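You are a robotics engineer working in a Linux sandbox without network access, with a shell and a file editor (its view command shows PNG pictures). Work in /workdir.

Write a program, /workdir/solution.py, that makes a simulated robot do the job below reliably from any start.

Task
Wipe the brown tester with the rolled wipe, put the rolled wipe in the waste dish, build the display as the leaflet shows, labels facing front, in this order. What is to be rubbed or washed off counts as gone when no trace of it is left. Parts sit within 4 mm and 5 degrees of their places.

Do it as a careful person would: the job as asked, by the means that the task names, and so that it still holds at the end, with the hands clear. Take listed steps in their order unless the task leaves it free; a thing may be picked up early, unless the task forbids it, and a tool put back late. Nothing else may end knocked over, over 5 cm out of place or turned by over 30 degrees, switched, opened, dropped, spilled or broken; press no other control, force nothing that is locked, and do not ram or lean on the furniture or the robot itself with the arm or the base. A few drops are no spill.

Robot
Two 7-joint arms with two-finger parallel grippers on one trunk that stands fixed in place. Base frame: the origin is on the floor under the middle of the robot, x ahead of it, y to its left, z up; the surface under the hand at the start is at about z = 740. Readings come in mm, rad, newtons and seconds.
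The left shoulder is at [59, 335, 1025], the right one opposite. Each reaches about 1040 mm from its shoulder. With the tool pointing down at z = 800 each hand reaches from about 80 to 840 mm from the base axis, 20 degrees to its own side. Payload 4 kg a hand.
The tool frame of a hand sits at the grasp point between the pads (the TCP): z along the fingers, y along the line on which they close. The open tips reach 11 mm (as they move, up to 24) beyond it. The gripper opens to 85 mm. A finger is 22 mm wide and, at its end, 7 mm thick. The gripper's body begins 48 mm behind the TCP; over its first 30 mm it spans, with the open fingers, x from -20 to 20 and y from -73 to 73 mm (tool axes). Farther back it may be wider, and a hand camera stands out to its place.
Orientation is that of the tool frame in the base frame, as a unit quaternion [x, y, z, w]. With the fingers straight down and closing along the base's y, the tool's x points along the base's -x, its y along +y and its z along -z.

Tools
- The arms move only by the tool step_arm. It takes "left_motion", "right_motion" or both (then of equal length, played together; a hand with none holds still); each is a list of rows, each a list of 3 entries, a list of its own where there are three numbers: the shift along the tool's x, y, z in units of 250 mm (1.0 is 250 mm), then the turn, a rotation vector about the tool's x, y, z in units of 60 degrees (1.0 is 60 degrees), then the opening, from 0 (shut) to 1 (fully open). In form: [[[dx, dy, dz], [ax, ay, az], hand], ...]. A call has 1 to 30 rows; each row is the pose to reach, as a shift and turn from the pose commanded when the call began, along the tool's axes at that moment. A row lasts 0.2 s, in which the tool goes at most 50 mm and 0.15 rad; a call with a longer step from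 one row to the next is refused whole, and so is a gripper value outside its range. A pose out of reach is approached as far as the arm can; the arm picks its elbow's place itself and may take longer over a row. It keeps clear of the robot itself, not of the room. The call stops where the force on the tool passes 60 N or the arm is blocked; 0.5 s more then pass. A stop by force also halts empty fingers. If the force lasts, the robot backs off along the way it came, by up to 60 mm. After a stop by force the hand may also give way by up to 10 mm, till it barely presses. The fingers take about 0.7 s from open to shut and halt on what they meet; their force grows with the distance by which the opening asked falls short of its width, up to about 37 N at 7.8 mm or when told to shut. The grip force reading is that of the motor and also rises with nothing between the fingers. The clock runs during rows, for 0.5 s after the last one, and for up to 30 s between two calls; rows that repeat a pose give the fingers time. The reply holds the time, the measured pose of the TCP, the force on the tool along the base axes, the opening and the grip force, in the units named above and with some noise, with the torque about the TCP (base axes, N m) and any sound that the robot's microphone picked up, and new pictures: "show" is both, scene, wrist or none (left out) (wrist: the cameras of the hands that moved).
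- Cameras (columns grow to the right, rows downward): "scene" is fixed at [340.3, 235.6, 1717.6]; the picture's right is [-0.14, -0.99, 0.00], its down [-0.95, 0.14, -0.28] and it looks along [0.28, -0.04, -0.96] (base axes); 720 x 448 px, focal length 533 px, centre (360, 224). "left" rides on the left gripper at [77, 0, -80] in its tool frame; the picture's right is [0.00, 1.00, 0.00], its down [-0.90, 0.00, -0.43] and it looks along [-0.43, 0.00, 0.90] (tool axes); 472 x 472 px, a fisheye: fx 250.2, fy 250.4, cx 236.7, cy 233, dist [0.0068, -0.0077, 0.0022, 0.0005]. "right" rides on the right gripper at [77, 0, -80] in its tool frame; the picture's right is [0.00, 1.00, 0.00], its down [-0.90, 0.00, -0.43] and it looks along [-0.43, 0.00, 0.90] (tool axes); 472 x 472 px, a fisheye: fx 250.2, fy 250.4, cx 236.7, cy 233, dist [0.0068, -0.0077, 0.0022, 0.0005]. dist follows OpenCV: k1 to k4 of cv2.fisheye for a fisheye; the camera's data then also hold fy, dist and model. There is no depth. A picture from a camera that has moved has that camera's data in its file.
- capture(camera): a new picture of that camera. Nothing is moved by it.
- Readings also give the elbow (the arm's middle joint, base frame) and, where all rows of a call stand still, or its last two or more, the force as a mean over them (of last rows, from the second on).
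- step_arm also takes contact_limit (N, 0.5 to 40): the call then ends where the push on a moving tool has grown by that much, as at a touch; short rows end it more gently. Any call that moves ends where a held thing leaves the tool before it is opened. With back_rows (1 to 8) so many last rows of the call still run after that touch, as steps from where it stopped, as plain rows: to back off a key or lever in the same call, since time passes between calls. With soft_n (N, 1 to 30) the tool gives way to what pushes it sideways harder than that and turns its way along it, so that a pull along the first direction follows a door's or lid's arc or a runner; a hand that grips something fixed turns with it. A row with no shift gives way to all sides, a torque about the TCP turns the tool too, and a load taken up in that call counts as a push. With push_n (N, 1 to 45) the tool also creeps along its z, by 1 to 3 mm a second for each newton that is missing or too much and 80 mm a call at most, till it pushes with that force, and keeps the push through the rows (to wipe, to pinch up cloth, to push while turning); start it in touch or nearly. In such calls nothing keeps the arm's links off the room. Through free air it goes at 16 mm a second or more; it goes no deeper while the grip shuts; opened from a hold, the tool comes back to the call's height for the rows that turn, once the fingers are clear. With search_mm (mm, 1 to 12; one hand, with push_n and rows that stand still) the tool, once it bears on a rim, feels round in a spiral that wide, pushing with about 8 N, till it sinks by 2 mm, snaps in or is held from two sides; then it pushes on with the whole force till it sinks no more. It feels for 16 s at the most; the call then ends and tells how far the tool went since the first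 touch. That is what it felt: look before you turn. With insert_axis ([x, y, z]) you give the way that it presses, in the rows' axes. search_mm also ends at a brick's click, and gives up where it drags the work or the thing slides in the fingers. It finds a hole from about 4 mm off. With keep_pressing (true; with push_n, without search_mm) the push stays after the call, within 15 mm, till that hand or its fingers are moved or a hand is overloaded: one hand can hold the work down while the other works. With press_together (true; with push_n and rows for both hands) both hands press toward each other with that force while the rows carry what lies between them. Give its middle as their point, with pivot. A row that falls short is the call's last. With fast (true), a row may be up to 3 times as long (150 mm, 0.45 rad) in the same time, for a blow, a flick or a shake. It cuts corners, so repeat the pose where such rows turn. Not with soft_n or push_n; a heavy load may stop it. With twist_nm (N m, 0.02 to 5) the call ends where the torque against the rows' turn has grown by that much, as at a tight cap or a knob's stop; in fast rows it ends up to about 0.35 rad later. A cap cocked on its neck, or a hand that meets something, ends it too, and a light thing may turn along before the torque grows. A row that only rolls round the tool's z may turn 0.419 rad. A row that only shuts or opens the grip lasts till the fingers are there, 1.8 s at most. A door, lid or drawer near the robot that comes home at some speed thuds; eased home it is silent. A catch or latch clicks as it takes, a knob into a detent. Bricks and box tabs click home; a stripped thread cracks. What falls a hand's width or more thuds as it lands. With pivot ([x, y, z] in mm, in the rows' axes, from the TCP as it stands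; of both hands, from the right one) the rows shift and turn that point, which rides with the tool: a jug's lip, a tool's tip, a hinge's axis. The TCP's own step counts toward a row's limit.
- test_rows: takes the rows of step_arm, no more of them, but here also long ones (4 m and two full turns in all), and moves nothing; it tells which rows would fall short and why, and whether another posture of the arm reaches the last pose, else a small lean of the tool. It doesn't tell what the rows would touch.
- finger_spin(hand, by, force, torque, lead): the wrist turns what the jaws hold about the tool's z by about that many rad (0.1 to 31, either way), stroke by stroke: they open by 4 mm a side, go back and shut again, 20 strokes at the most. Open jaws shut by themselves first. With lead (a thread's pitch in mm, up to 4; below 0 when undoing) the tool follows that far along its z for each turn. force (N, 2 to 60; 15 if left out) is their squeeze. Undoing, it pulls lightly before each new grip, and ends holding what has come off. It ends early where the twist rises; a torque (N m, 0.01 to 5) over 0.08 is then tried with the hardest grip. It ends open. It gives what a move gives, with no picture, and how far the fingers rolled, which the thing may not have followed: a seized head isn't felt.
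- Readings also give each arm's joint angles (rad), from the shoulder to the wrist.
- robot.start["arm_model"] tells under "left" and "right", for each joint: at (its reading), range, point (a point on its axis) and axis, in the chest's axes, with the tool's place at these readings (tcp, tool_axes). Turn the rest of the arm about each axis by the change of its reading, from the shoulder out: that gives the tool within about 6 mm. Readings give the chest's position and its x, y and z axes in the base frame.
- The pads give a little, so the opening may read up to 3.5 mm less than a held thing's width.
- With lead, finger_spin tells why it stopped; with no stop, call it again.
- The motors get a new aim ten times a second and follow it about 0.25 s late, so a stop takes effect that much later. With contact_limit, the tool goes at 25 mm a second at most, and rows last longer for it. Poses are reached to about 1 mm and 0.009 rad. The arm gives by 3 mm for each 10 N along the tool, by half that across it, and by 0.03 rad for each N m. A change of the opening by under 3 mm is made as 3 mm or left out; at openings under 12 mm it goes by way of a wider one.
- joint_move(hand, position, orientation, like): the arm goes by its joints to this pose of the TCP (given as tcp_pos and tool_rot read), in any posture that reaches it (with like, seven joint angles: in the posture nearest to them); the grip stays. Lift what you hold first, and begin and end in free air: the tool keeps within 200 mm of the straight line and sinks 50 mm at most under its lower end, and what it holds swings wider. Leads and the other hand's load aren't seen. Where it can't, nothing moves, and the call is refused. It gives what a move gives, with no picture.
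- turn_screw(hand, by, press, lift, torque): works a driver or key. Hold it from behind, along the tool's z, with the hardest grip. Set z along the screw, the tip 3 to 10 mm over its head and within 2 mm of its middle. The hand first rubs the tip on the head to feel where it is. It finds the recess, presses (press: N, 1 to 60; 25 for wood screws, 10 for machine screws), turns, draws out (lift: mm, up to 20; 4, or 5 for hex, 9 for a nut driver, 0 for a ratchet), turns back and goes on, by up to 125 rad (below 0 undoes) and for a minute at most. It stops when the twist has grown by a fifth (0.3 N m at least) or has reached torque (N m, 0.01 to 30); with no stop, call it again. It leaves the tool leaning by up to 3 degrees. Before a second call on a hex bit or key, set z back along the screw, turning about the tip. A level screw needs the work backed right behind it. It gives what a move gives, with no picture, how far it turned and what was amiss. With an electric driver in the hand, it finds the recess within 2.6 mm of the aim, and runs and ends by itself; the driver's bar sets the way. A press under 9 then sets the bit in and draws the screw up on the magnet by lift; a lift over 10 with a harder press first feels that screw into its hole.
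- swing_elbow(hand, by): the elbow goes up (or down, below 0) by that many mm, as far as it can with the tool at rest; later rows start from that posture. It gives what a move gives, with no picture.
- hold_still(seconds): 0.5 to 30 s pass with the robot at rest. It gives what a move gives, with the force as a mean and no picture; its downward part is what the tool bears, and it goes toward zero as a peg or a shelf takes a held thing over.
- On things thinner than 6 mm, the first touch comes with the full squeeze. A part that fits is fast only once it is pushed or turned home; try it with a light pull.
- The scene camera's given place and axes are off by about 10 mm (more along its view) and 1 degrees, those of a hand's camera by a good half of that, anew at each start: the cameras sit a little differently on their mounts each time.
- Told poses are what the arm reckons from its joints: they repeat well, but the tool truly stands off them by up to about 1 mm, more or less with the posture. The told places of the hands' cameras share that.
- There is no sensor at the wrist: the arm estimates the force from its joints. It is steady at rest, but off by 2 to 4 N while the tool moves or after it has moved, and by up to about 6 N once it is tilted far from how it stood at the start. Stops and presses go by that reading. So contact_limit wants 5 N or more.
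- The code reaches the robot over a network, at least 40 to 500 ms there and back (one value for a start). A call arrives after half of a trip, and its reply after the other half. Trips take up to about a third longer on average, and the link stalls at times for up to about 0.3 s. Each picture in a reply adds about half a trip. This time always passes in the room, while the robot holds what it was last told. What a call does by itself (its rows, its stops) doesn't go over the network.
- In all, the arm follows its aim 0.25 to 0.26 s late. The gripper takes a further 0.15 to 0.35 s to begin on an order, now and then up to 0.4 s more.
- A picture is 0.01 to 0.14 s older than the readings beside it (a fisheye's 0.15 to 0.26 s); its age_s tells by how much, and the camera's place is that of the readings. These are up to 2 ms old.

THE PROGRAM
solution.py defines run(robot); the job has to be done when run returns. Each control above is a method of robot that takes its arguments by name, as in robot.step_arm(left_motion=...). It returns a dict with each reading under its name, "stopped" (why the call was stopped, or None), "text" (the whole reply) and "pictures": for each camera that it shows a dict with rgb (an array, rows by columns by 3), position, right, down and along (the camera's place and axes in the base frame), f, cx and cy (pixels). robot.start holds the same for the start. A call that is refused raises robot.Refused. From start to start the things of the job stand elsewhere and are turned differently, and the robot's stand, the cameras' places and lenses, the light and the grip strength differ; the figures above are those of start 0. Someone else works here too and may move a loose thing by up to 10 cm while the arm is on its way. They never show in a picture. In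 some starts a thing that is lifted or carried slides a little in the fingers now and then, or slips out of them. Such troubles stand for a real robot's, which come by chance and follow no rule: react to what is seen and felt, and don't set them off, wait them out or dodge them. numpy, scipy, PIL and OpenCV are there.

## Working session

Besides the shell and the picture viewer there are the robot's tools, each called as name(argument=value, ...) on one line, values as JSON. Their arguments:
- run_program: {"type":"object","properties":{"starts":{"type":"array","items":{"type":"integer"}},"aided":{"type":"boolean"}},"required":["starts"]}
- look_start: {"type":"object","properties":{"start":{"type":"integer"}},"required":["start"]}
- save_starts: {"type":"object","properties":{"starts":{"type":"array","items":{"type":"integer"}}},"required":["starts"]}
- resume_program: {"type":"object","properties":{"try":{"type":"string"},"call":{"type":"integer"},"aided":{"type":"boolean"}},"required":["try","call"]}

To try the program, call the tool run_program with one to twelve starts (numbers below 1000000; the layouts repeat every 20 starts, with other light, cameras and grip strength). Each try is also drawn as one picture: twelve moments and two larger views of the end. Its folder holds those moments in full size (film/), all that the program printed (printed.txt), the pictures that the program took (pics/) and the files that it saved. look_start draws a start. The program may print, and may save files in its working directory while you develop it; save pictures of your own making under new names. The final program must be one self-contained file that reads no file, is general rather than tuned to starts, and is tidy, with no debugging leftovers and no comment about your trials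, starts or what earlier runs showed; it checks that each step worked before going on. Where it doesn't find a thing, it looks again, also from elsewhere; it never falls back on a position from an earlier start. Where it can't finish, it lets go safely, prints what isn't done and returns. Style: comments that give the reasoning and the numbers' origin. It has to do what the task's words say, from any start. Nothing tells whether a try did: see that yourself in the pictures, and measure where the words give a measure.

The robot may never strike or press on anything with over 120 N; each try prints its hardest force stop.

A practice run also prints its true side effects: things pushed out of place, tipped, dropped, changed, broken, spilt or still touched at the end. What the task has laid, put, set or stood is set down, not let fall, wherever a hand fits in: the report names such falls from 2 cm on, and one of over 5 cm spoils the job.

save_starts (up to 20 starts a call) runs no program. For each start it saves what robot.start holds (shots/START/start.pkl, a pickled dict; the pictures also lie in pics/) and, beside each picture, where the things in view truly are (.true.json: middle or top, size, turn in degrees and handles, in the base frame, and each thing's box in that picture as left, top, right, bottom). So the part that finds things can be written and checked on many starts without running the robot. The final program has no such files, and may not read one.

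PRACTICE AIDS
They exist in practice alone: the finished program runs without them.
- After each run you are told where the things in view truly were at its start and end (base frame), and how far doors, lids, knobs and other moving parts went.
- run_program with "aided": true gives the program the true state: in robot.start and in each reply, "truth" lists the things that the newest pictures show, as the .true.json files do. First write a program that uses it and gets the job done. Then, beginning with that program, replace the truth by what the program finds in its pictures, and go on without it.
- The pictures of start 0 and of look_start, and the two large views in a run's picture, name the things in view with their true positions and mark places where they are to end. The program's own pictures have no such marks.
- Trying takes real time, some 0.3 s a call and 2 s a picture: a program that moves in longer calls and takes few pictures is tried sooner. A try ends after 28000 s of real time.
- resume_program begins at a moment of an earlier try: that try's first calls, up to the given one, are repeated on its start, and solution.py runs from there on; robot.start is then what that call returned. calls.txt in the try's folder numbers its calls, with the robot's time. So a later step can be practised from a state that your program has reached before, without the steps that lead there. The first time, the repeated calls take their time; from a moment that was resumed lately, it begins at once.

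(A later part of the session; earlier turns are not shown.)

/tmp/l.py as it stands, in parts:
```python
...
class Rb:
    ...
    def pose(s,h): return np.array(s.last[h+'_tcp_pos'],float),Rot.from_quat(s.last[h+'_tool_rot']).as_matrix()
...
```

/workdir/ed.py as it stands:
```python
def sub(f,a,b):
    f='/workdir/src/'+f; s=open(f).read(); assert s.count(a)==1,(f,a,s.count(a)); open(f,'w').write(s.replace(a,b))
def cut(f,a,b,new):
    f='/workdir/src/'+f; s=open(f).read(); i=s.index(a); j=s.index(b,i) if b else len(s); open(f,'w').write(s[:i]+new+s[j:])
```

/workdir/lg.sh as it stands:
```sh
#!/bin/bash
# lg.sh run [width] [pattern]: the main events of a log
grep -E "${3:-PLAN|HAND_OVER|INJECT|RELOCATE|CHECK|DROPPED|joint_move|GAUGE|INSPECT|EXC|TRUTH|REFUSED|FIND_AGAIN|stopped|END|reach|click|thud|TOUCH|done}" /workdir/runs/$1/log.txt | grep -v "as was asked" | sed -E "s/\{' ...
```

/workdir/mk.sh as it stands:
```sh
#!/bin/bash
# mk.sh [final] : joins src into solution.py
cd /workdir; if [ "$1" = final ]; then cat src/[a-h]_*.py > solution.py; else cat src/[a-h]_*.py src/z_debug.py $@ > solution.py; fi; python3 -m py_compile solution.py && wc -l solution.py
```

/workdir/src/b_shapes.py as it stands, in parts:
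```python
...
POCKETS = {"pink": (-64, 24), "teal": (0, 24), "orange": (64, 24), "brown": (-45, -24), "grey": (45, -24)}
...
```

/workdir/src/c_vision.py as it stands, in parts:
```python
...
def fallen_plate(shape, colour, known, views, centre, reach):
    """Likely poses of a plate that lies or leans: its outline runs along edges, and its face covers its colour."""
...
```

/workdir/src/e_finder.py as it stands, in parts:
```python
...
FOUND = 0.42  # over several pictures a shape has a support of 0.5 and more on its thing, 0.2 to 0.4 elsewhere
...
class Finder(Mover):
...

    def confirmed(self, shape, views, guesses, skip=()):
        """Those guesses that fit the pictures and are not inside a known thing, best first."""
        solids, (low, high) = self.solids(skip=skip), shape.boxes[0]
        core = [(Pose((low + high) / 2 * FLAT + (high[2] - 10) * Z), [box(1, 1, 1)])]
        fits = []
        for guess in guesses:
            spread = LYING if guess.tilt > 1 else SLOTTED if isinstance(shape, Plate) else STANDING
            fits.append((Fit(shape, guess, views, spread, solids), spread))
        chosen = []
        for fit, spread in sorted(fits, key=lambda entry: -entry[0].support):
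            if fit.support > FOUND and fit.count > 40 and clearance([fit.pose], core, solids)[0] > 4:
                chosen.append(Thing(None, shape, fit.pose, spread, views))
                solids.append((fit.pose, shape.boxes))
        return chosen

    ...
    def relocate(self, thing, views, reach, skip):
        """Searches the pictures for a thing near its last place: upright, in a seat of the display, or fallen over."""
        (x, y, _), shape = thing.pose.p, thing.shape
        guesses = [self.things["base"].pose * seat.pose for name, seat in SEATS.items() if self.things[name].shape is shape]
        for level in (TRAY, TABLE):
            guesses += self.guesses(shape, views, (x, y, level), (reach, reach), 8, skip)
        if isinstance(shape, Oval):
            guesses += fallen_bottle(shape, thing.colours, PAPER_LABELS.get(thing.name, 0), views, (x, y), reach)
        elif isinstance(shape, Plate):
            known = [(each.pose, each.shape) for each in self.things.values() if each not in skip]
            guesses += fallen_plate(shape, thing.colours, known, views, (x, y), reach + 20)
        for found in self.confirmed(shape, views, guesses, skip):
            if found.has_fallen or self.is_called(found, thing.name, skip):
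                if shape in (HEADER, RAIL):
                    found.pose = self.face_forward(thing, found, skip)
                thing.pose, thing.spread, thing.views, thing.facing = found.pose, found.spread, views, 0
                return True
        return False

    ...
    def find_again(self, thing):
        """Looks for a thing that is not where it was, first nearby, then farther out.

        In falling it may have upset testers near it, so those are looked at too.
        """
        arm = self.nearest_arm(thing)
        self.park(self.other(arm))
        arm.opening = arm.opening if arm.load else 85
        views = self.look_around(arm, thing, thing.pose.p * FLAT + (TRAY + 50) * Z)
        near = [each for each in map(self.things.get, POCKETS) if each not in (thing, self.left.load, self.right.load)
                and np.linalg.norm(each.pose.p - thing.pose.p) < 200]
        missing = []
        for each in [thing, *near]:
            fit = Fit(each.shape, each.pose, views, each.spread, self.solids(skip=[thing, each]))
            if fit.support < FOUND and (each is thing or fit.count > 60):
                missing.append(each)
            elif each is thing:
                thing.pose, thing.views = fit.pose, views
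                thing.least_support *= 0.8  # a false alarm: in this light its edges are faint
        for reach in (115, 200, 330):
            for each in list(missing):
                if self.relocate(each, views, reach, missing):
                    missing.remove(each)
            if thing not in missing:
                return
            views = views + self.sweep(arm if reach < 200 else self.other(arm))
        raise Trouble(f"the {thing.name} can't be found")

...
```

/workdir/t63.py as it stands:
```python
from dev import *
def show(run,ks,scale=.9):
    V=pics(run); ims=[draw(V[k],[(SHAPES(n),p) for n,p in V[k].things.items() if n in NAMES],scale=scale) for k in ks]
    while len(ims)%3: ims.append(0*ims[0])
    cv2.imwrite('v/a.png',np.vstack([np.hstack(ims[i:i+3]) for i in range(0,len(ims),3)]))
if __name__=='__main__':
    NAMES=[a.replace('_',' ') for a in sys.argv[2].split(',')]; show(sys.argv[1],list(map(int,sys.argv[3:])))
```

```bash
cd /workdir; ./lg.sh 030_start61 170 | uniq | head -40; ./lg.sh 031_start65 150 | grep -v TRUTH| uniq | head -50
```

```text
#8 RELOCATE first cheek 115 True (590.6 143.0 826.5 y110.3 t133.4)
#8 FIND_AGAIN first cheek(590.6 143.0 826.5 y110.3 t133.4)
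#8 RECOVER done
#8 PLAN first cheek left tilt 180 width 6 -> hand-over [12. 0. 28.]
#13 EXC in install Moved the first cheek is not where it was
#20 FIND_AGAIN first cheek(590.7 143.4 827.2 y108.8 t135.5)
#20 RECOVER done
#20 PLAN first cheek right tilt 150 width 6 -> hand-over [30. -0. 29.6]
#33 EXC in install Moved the first cheek is not where it was
#42 FIND_AGAIN first cheek(594.7 139.0 821.0 y104.9 t140.2)
#42 RECOVER done
#42 PLAN first cheek left tilt 150 width 6 -> hand-over [30. 0. 29.6]
#50 EXC in install Moved the first cheek is not where it was
#57 FIND_AGAIN first cheek(598.9 129.3 812.3 y103.1 t142.5)
#57 RECOVER done
#57 PLAN first cheek right tilt 180 width 6 -> hand-over [36. 0. 12.]
#60 pick/park joint_move L0 [ 449.9 519.8 1009.5] o84.8 F[-0.4 1.2 -0.2] q[-1.1 0.5 -1. 1.5 0.4 1.3 -1.4] 
#69 EXC in install Moved the first cheek is not where it was
#77 FIND_AGAIN first cheek(602.3 123.7 801.4 y99.4 t146.5)
#77 RECOVER done
#77 EXC in plan NoGrip the first cheek can't be gripped
#77 EXC in install NoGrip the first cheek can't be gripped
#77 EXC in drag Trouble no hand gets at the first cheek
#77 EXC in recover Trouble no hand gets at the first cheek
#77 RECOVER done
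#77 EXC in plan NoGrip the first cheek can't be gripped
#77 EXC in install NoGrip the first cheek can't be gripped
#77 EXC in drag Trouble no hand gets at the first cheek
#77 EXC in recover Trouble no hand gets at the first cheek
#79 let_go/park joint_move L0 [ 450.2 520. 1009.7] o84.8 F[0.3 0.7 0.5] q[-1.1 0.5 -1. 1.6 0.5 1.3 -1.5] 
#79 END
#8 RELOCATE pink 115 True (622.2 61.7 764.6 y-106.0 t91.8)
#8 RELOCATE brown 115 True (624.5 -1.7 747.6 y-105.9 t0.0)
#8 FIND_AGAIN pink(622.2 61.7 764.6 y-106.0 t91.8)
#8 RECOVER done
#8 EXC in plan NoGrip the pink can't be gripped
#8 EXC in install NoGrip the pink can't be gripped
#8 INSPECT teal False off [218.2 115.4 -31.1 0.1 -0. 6.1]
#8 PLAN teal right tilt 24 width 29 -> (749.0 -167.0 747.9 y-60.0 t0.0)
#10 pick/park joint_move L0 [ 449.8 520.6 1010.3] o85.0 F[-0.1 -1.4 1.9] q[-1.1 0.5 -1. 1.5 0.5 1.3 -1.5] 
#13 EXC in recover Moved the teal is not where it was
#19 RELOCATE teal 115 True (816.5 -29.6 760.5 y-151.9 t92.7)
#19 FIND_AGAIN teal(816.5 -29.6 760.5 y-151.9 t92.7)
#19 RECOVER done
#19 EXC in plan NoGrip the pink can't be gripped
#19 EXC in install NoGrip the pink can't be gripped
#19 INSPECT brown False off [266.9 22.9 -6.4 0. 0. -15.9]
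#19 PLAN brown right tilt 0 width 55 -> (510.0 150.2 740.0 y0.0 t0.0)
#32 GAUGE brown pic 9 sup 0.71 slide [-0.9 1.2 1. -0.1 0.1 -1.2]
#49 FIND_AGAIN pink(622.4 61.9 764.1 y-105.9 t91.3)
#49 RECOVER done
#49 PLAN pink right tilt 90 width 50 -> hand-over [ 4.6 -11.1 70. ]
#51 pick/park joint_move L0 [ 449.7 519.8 1009.8] o85.0 F[ 3.8 -1.7 1. ] q[-1.1 0.5 -1. 1.6 0.5 1.3 -1.5] 
#66 GAUGE pink pic 18 sup 0.75 slide [-0.7 2.2 -3.3 3.9 -0.3 0.1]
#77 EXC in hand_over NoWay the right arm has no free way to [ 450. -520. 1010.]
#77 EXC in install NoWay the right arm has no free way to [ 450. -520. 1010.]
#79 recover/unwind joint_move R0 [ 520.7 -299.8 1130.4] o69.8 F[ 0.8 -0.5 -2. ] q[-0.5 0.5 -0.9 1.1 0.4 1.7 -1.4] 
#79 UNWIND done
#79 RECOVER done
#84 GAUGE pink pic 22 sup 0.72 slide [-1.1 -0.1 1.1 -0.1 0.8 -0.7]
#95 settle_label/park joint_move R0 [ 449.9 -520.5 1009.7] o69.8 F[ 0.6 0.4 -2.9] q[-1.1 0.5 -1. 1.6 0.5 1.3 -1.5] 
#97 PLAN pink left tilt 12 width 29 -> (649.5 284.2 779.0 y-90.0 t0.0)
#111 GAUGE pink pic 29 sup 0.70 slide [-1.1 -0.3 0.6 0.1 0.2 -1.6]
#119 INSPECT pink True off [-0.6 -0.5 -0.1 0.3 0.4 1.2]
#119 INSTALL pink done
#119 EXC in plan NoGrip the teal can't be gripped
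#119 EXC in install NoGrip the teal can't be gripped
#119 EXC in drag Trouble no hand gets at the teal
#119 EXC in recover Trouble no hand gets at the teal
#119 RECOVER done
#119 EXC in plan NoGrip the teal can't be gripped
#119 EXC in install NoGrip the teal can't be gripped
#119 EXC in drag Trouble no hand gets at the teal
#119 EXC in recover Trouble no hand gets at the teal
#119 RECOVER done
#119 EXC in plan NoGrip the teal can't be gripped
#119 EXC in install NoGrip the teal can't be gripped
#119 EXC in drag Trouble no hand gets at the teal
#119 EXC in recover Trouble no hand gets at the teal
#119 RECOVER done
#119 EXC in plan NoGrip the teal can't be gripped
```

```bash
cd /workdir; head -30 runs/030_start61/log.txt | cut -c1-170; head -12 runs/029_start61/log.txt | cut -c1-170;  python3 t63.py 030_start61 first_cheek 0 1 2 3 4 5
```

```text
 152.7 #1   recover/lift   L3 [653.4  61.4 995.9] o0.0 F[ 0.1  1.9 -0.9] q[ 0.2  1.1 -1.   0.5  0.9  1.8 -0.7] 
 154.4 #2   recover/set_opening   L1 [653.4  61.7 995.7] o29.9 F[ 0.1  2.  -1. ] q[ 0.2  1.1 -1.   0.5  0.9  1.8 -0.7] 
 160.1 #3   look/travel   L20 [442.9 416.2 953.2] o85.3 F[0.2 2.5 0. ] q[-1.5  1.1 -1.7  1.9  0.7  1.1 -0.3] 
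 161.2 #4   pic 0 left
 166.2 #5   look/travel   L20 [474.8 391.5 986.6] o85.3 F[2.1 0.7 0. ] q[-1.2  0.9 -1.9  2.1  1.2  1.3  0.6] 
 167.2 #6   pic 1 left
 170.1 #7   look/travel   L9 [498.7 264.  991.6] o85.3 F[-1.7  1.  -0.3] q[-0.3  0.8 -1.4  1.7  1.1  1.6  0.4] 
 171.2 #8   pic 2 left
 171.2 #8   FIT recover/find_again CHEEK [0, 1, 2] sup 0.19 n 484 (566.4 310.3 748.0 y-33.6 t2.1) d [ 2.   1.9 -0.   2.1  0.   2.1]
 171.2 #8   FIT relocate/confirmed CHEEK [0, 1, 2] sup 0.57 n 396 (598.9 128.5 809.8 y113.7 t129.8) d [-3.2  1.7 -2.7  3.7 -8.2  2.3]
 171.2 #8   FIT relocate/confirmed CHEEK [0, 1, 2] sup 0.53 n 497 (591.9 144.8 823.7 y111.4 t131.8) d [ 0.  -3.5 -1.1 -0.5  1.6  0.4]
 171.2 #8   FIT relocate/confirmed CHEEK [0, 1, 2] sup 0.53 n 486 (591.3 155.0 824.7 y108.5 t134.5) d [ 1.8 -3.3  4.1 -0.8  0.7  0.5]
 171.2 #8   FIT relocate/confirmed CHEEK [0, 1, 2] sup 0.45 n 413 (594.4 150.3 819.0 y-31.8 t103.7) d [ 0.9  2.7 -0.   0.4  2.  -0.3]
 171.2 #8   FIT relocate/confirmed CHEEK [0, 1, 2] sup 0.53 n 367 (596.5 138.1 815.0 y-37.4 t106.8) d [ 2.3  2.8 -0.1 -0.1  7.8  0.2]
 171.2 #8   FIT relocate/confirmed CHEEK [0, 1, 2] sup 0.48 n 380 (592.0 142.3 815.8 y109.1 t132.2) d [-1.8 -1.5  3.4 -0.6 -3.6  1.9]
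 171.2 #8   FIT relocate/confirmed CHEEK [0, 1, 2] sup 0.54 n 499 (590.6 143.0 826.5 y110.3 t133.4) d [-3.5 -2.4 -0.5  0.3  2.1  0.5]
 171.2 #8   FIT relocate/confirmed CHEEK [0, 1, 2] sup 0.52 n 402 (601.7 126.3 803.5 y129.0 t115.1) d [-2.3  0.8 -3.3  2.4 -1.1  3.6]
 171.2 #8   FIT relocate/confirmed CHEEK [0, 1, 2] sup 0.45 n 425 (607.3 244.0 801.0 y-13.5 t85.5) d [-3.9 -3.1  0.6 -0.3 -5.5 -1.5]
 171.2 #8   FIT relocate/confirmed CHEEK [0, 1, 2] sup 0.39 n 388 (601.3 250.9 815.5 y15.8 t96.4) d [-2.6  0.3 -0.2  0.3  6.6 -2.6]
 171.2 #8   FIT relocate/confirmed CHEEK [0, 1, 2] sup 0.47 n 328 (600.8 229.7 810.5 y-114.8 t130.7) d [0.7 1.6 2.5 0.5 4.1 1.8]
 171.2 #8   FIT relocate/confirmed CHEEK [0, 1, 2] sup 0.48 n 443 (610.8 254.6 794.3 y-33.8 t76.7) d [-3.6 -2.2 -0.3 -0.3  2.6 -0.6]
 171.2 #8   FIT relocate/confirmed CHEEK [0, 1, 2] sup 0.41 n 428 (605.1 260.5 801.9 y-125.5 t118.2) d [ -3.8   1.8  -2.4  -0.4 -10.6  -1. ]
 171.2 #8   FIT relocate/confirmed CHEEK [0, 1, 2] sup 0.49 n 490 (587.4 141.7 832.7 y111.3 t131.7) d [-1.1 -3.1  0.9 -0.8  1.4  0.5]
 171.2 #8   FIT relocate/confirmed CHEEK [0, 1, 2] sup 0.38 n 420 (592.8 165.7 822.3 y-42.7 t108.4) d [2.3 2.3 0.  2.3 4.5 0.2]
 171.2 #8   FIT relocate/confirmed CHEEK [0, 1, 2] sup 0.39 n 546 (584.8 165.0 848.2 y-39.7 t106.9) d [ 0.1 -0.6 -0.2 -0.1 -0.9 -1.7]
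 171.2 #8   FIT relocate/confirmed CHEEK [0, 1, 2] sup 0.46 n 379 (599.8 175.5 815.0 y101.8 t142.7) d [-2.1  0.3  5.8  2.1 -3.6  1.7]
 171.2 #8   FIT relocate/confirmed CHEEK [0, 1, 2] sup 0.44 n 461 (612.9 266.8 802.8 y-23.7 t82.2) d [2.1 2.7 0.8 3.5 5.9 2.6]
 171.2 #8   FIT relocate/confirmed CHEEK [0, 1, 2] sup 0.49 n 394 (590.1 161.1 826.9 y98.8 t148.0) d [ -5.8   1.9   5.    4.2 -10.7   1.8]
 171.2 #8 RELOCATE first cheek 115 True (590.6 143.0 826.5 y110.3 t133.4)
 171.2 #8 FIND_AGAIN first cheek(590.6 143.0 826.5 y110.3 t133.4)
 150.5 #1   recover/lift   L3 [ 585.5  293.3 1017.5] o0.0 F[-1.   1.3 -0.2] q[-0.5  0.9 -1.4  1.2  0.9  1.6 -0. ] 
 152.1 #2   recover/set_opening   L1 [ 585.7  293.4 1017.2] o29.9 F[-1.   1.2 -0.2] q[-0.5  0.9 -1.4  1.2  0.9  1.6 -0. ] 
 156.3 #3   look/travel   L12 [455.2 449.2 936.3] o85.3 F[-0.2  2.5 -0.9] q[-1.4  1.2 -1.7  1.8  0.8  1.2  0.2] 
 157.3 #4   pic 0 left
 161.6 #5   look/travel   L16 [475.2 391.3 986.9] o85.3 F[ 0.5  1.8 -0.3] q[-1.2  0.9 -1.9  2.1  1.2  1.2  0.6] 
 162.7 #6   pic 1 left
 165.6 #7   look/travel   L9 [498.3 263.6 990.8] o85.3 F[-0.7  0.4 -0.9] q[-0.3  0.7 -1.3  1.7  1.1  1.6  0.4] 
 166.6 #8   pic 2 left
 166.6 #8   FIT recover/find_again CHEEK [0, 1, 2] sup 0.21 n 484 (567.0 312.6 747.9 y-36.0 t2.4) d [ 1.1  4.  -0.1  2.4  0.  -0.3]
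 166.6 #8   FIT relocate/confirmed CHEEK [0, 1, 2] sup 0.81 n 544 (487.1 339.7 750.9 y20.7 t86.4) d [ 0.7 -3.   0.8 -0.8 -0.3 -0.8]
 166.6 #8   FIT relocate/confirmed CHEEK [0, 1, 2] sup 0.81 n 544 (487.1 339.7 750.9 y20.7 t86.4) d [ 0.5 -2.   1.   0.6 -0.5  0.1]
 166.6 #8   FIT relocate/confirmed CHEEK [0, 1, 2] sup 0.81 n 544 (487.1 339.7 750.9 y20.7 t86.4) d [-0.5  1.2  0.   3.7  0.8  1.7]
```

View /workdir/v/a.png

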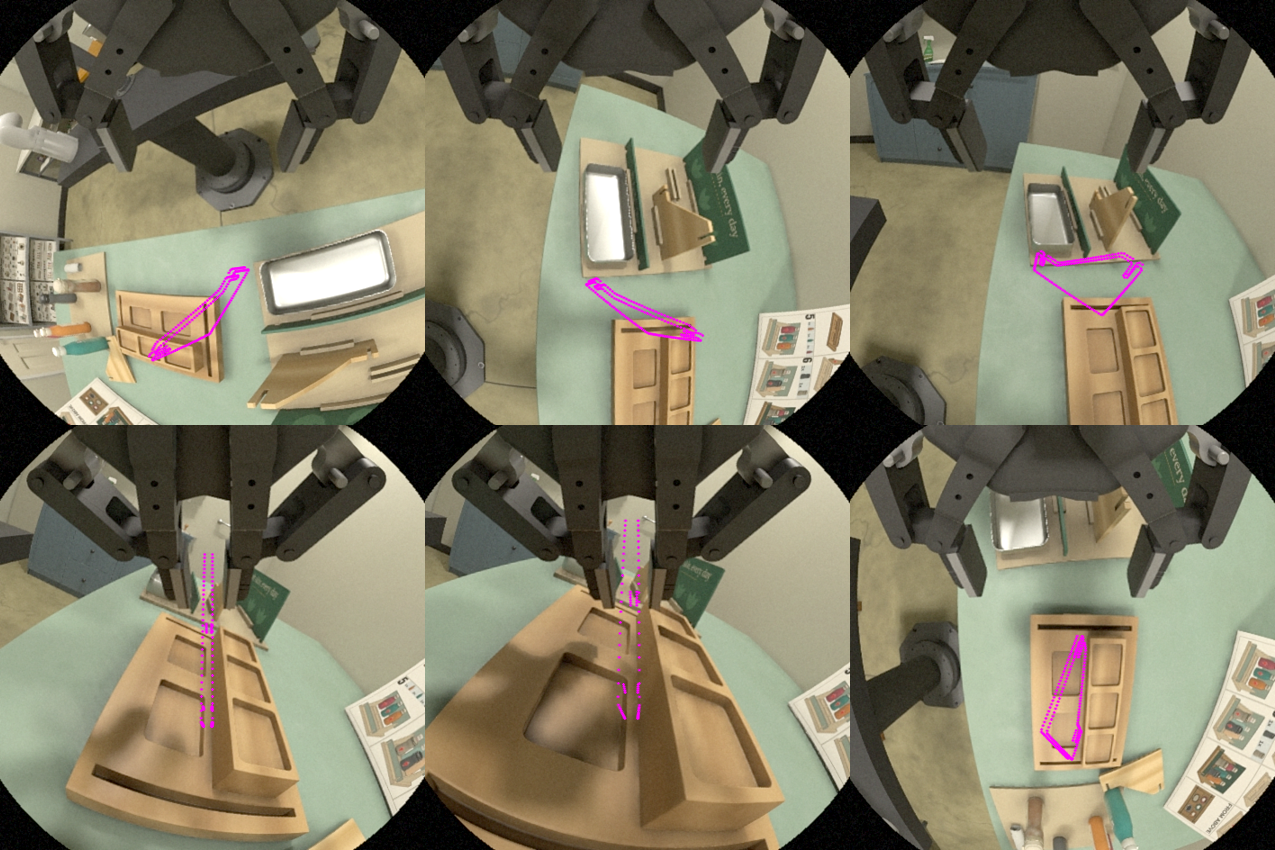

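```bash
cd /workdir; python3 - <<'E'
from ed import *
sub('e_finder.py','''    def confirmed(self, shape, views, guesses, skip=()):''','''    def confirmed(self, shape, views, guesses, skip=(), least=FOUND):''')
sub('e_finder.py','''            if fit.support > FOUND and fit.count > 40 and''','''            if fit.support > least and fit.count > 40 and''')
sub('e_finder.py','''            guesses += fallen_plate(shape, thing.colours, known, views, (x, y), reach + 20)
        for found in self.confirmed(shape, views, guesses, skip):''','''            guesses += fallen_plate(shape, thing.colours, known, views, (x, y), reach + 20)
            # Turned freely, a plate gets up to 0.57 on the base's edges; so much counts only once all was searched.
            least = 0.68 - reach / 2000
        for found in self.confirmed(shape, views, guesses, skip, least):''')
sub('e_finder.py','''        (x, y, _), shape = thing.pose.p, thing.shape
''','''        (x, y, _), shape, least = thing.pose.p, thing.shape, FOUND
''')
sub('e_finder.py','''            if fit.support < FOUND and (each is thing or fit.count > 60):
''','''            if fit.support < FOUND and (each is thing or fit.count > 60) or each is thing and thing.has_fallen:
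''')
E
./mk.sh src/y_res.txt
```

```text
2136 solution.py
```

resume_program(try="025_start61", call=52, aided=true)

```text
start 61: the program ran to its end; ended at 233 s after 28 calls; force stops 0; side effects: none; picture: runs/032_start61/film.png
truly, at the start (base frame, mm): rolled wipe middle [506.0, -200.0, 757.0], its own corners [[500.0, -148.0, 764.0], [498.0, -168.0, 761.0], [514.0, -170.0, 750.0], [515.0, -144.0, 752.0]], 11% lying open; brown tester middle [549.0, -64.0, 801.0], turned -93.0 degrees; display dish top [531.0, 456.0, 752.0], turned -83.0 degrees; side cheek middle [669.0, 549.0, 810.0], turned -83.0 degrees; side cheek middle [633.0, 454.0, 810.0], turned -83.0 degrees; header card middle [721.0, 511.0, 805.0], turned -83.0 degrees; front rail middle [581.0, 492.0, 764.0], turned -83.0 degrees; pink tester middle [700.0, -219.0, 816.0], turned -95.0 degrees; teal tester middle [697.0, -40.0, 816.0], turned 93.0 degrees; orange tester middle [674.0, -135.0, 816.0], turned -81.0 degrees; grey tester middle [600.0, -221.0, 801.0], turned -76.0 degrees; brown tester's flip lid middle [549.0, -64.0, 858.0], turned to -0.0 degrees (shut 0.0, open 150.0); grey tester's flip lid middle [599.0, -221.0, 858.0], turned to -0.0 degrees (shut 0.0, open 150.0); orange tester's flip lid middle [673.0, -136.0, 887.0], turned to -0.0 degrees (shut 0.0, open 150.0); pink tester's flip lid middle [699.0, -219.0, 887.0], turned to -0.0 degrees (shut 0.0, open 150.0); teal tester's flip lid middle [697.0, -40.0, 887.0], turned to -0.0 degrees (shut 0.0, open 150.0)
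truly, at the end (base frame, mm): rolled wipe middle [506.0, -200.0, 757.0], its own corners [[500.0, -148.0, 764.0], [498.0, -168.0, 761.0], [514.0, -170.0, 750.0], [515.0, -144.0, 752.0]], 11% lying open; brown tester middle [549.0, -64.0, 801.0], turned -93.0 degrees; display dish top [531.0, 456.0, 752.0], turned -83.0 degrees; side cheek middle [625.0, 62.0, 812.0], turned 0.0 degrees; side cheek middle [633.0, 454.0, 810.0], turned -83.0 degrees; header card middle [721.0, 511.0, 805.0], turned -83.0 degrees; front rail middle [581.0, 492.0, 764.0], turned -83.0 degrees; pink tester middle [700.0, -219.0, 816.0], turned -95.0 degrees; teal tester middle [697.0, -40.0, 816.0], turned 93.0 degrees; orange tester middle [674.0, -135.0, 816.0], turned -81.0 degrees; grey tester middle [600.0, -221.0, 801.0], turned -76.0 degrees; waste dish middle [531.0, 456.0, 762.0], turned -83.0 degrees; parts board middle [616.0, 497.0, 751.0], turned -83.0 degrees; grey tester's flip lid middle [599.0, -221.0, 858.0], turned to -0.0 degrees (shut 0.0, open 150.0); pink tester's flip lid middle [699.0, -219.0, 887.0], turned to -0.0 degrees (shut 0.0, open 150.0)
truly, parts that move: brown tester's flip lid turns from 0 (shut) to 150 (open) degrees: -0 at the start, -0 to -0 on the way, -0 at the end; grey tester's flip lid turns from 0 (shut) to 150 (open) degrees: -0 at the start, -0 to -0 on the way, -0 at the end; orange tester's flip lid turns from 0 (shut) to 150 (open) degrees: -0 at the start, -0 to -0 on the way, -0 at the end; pink tester's flip lid turns from 0 (shut) to 150 (open) degrees: -0 at the start, -0 to -0 on the way, -0 at the end; teal tester's flip lid turns from 0 (shut) to 150 (open) degrees: -0 at the start, -0 to -0 on the way, -0 at the end
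[]
```

```bash
cd /workdir; ./lg.sh 032_start61 170 | uniq | head -40
```

```text
#6 RELOCATE first cheek 115 True (624.8 64.3 749.3 y-0.8 t0.1)
#6 FIND_AGAIN first cheek(624.8 64.3 749.3 y-0.8 t0.1)
#6 RECOVER done
#6 PLAN first cheek left tilt 0 width 6 -> (625.8 62.8 749.3 y0.1 t0.0)
#17 GAUGE first cheek pic 5 sup 0.67 slide [-0.2 -0. -1.1 -0.1 -0.2 -0. ]
#26 INSPECT first cheek True off [ 0.4 -0.7 0.3 -0. 0. 0. ]
#26 INSTALL first cheek done
#28 END
```

```bash
cd /workdir; python3 - <<'E'
from ed import *
sub('y_drop.txt','''_DROPS.update({n: g.uniform(.1, .75) for n in g.permutation(list(POCKETS))[:3]}, done=0)''','''_DROPS.update({str(n): g.uniform(.05, .95) for n in (g.choice(["first cheek", "second cheek", "rail", "rail", "header"]), *g.permutation(list(POCKETS))[:1])}, done=0)''')
E
./mk.sh src/y_nowipe.txt src/y_drop.txt
```

```text
2138 solution.py
```

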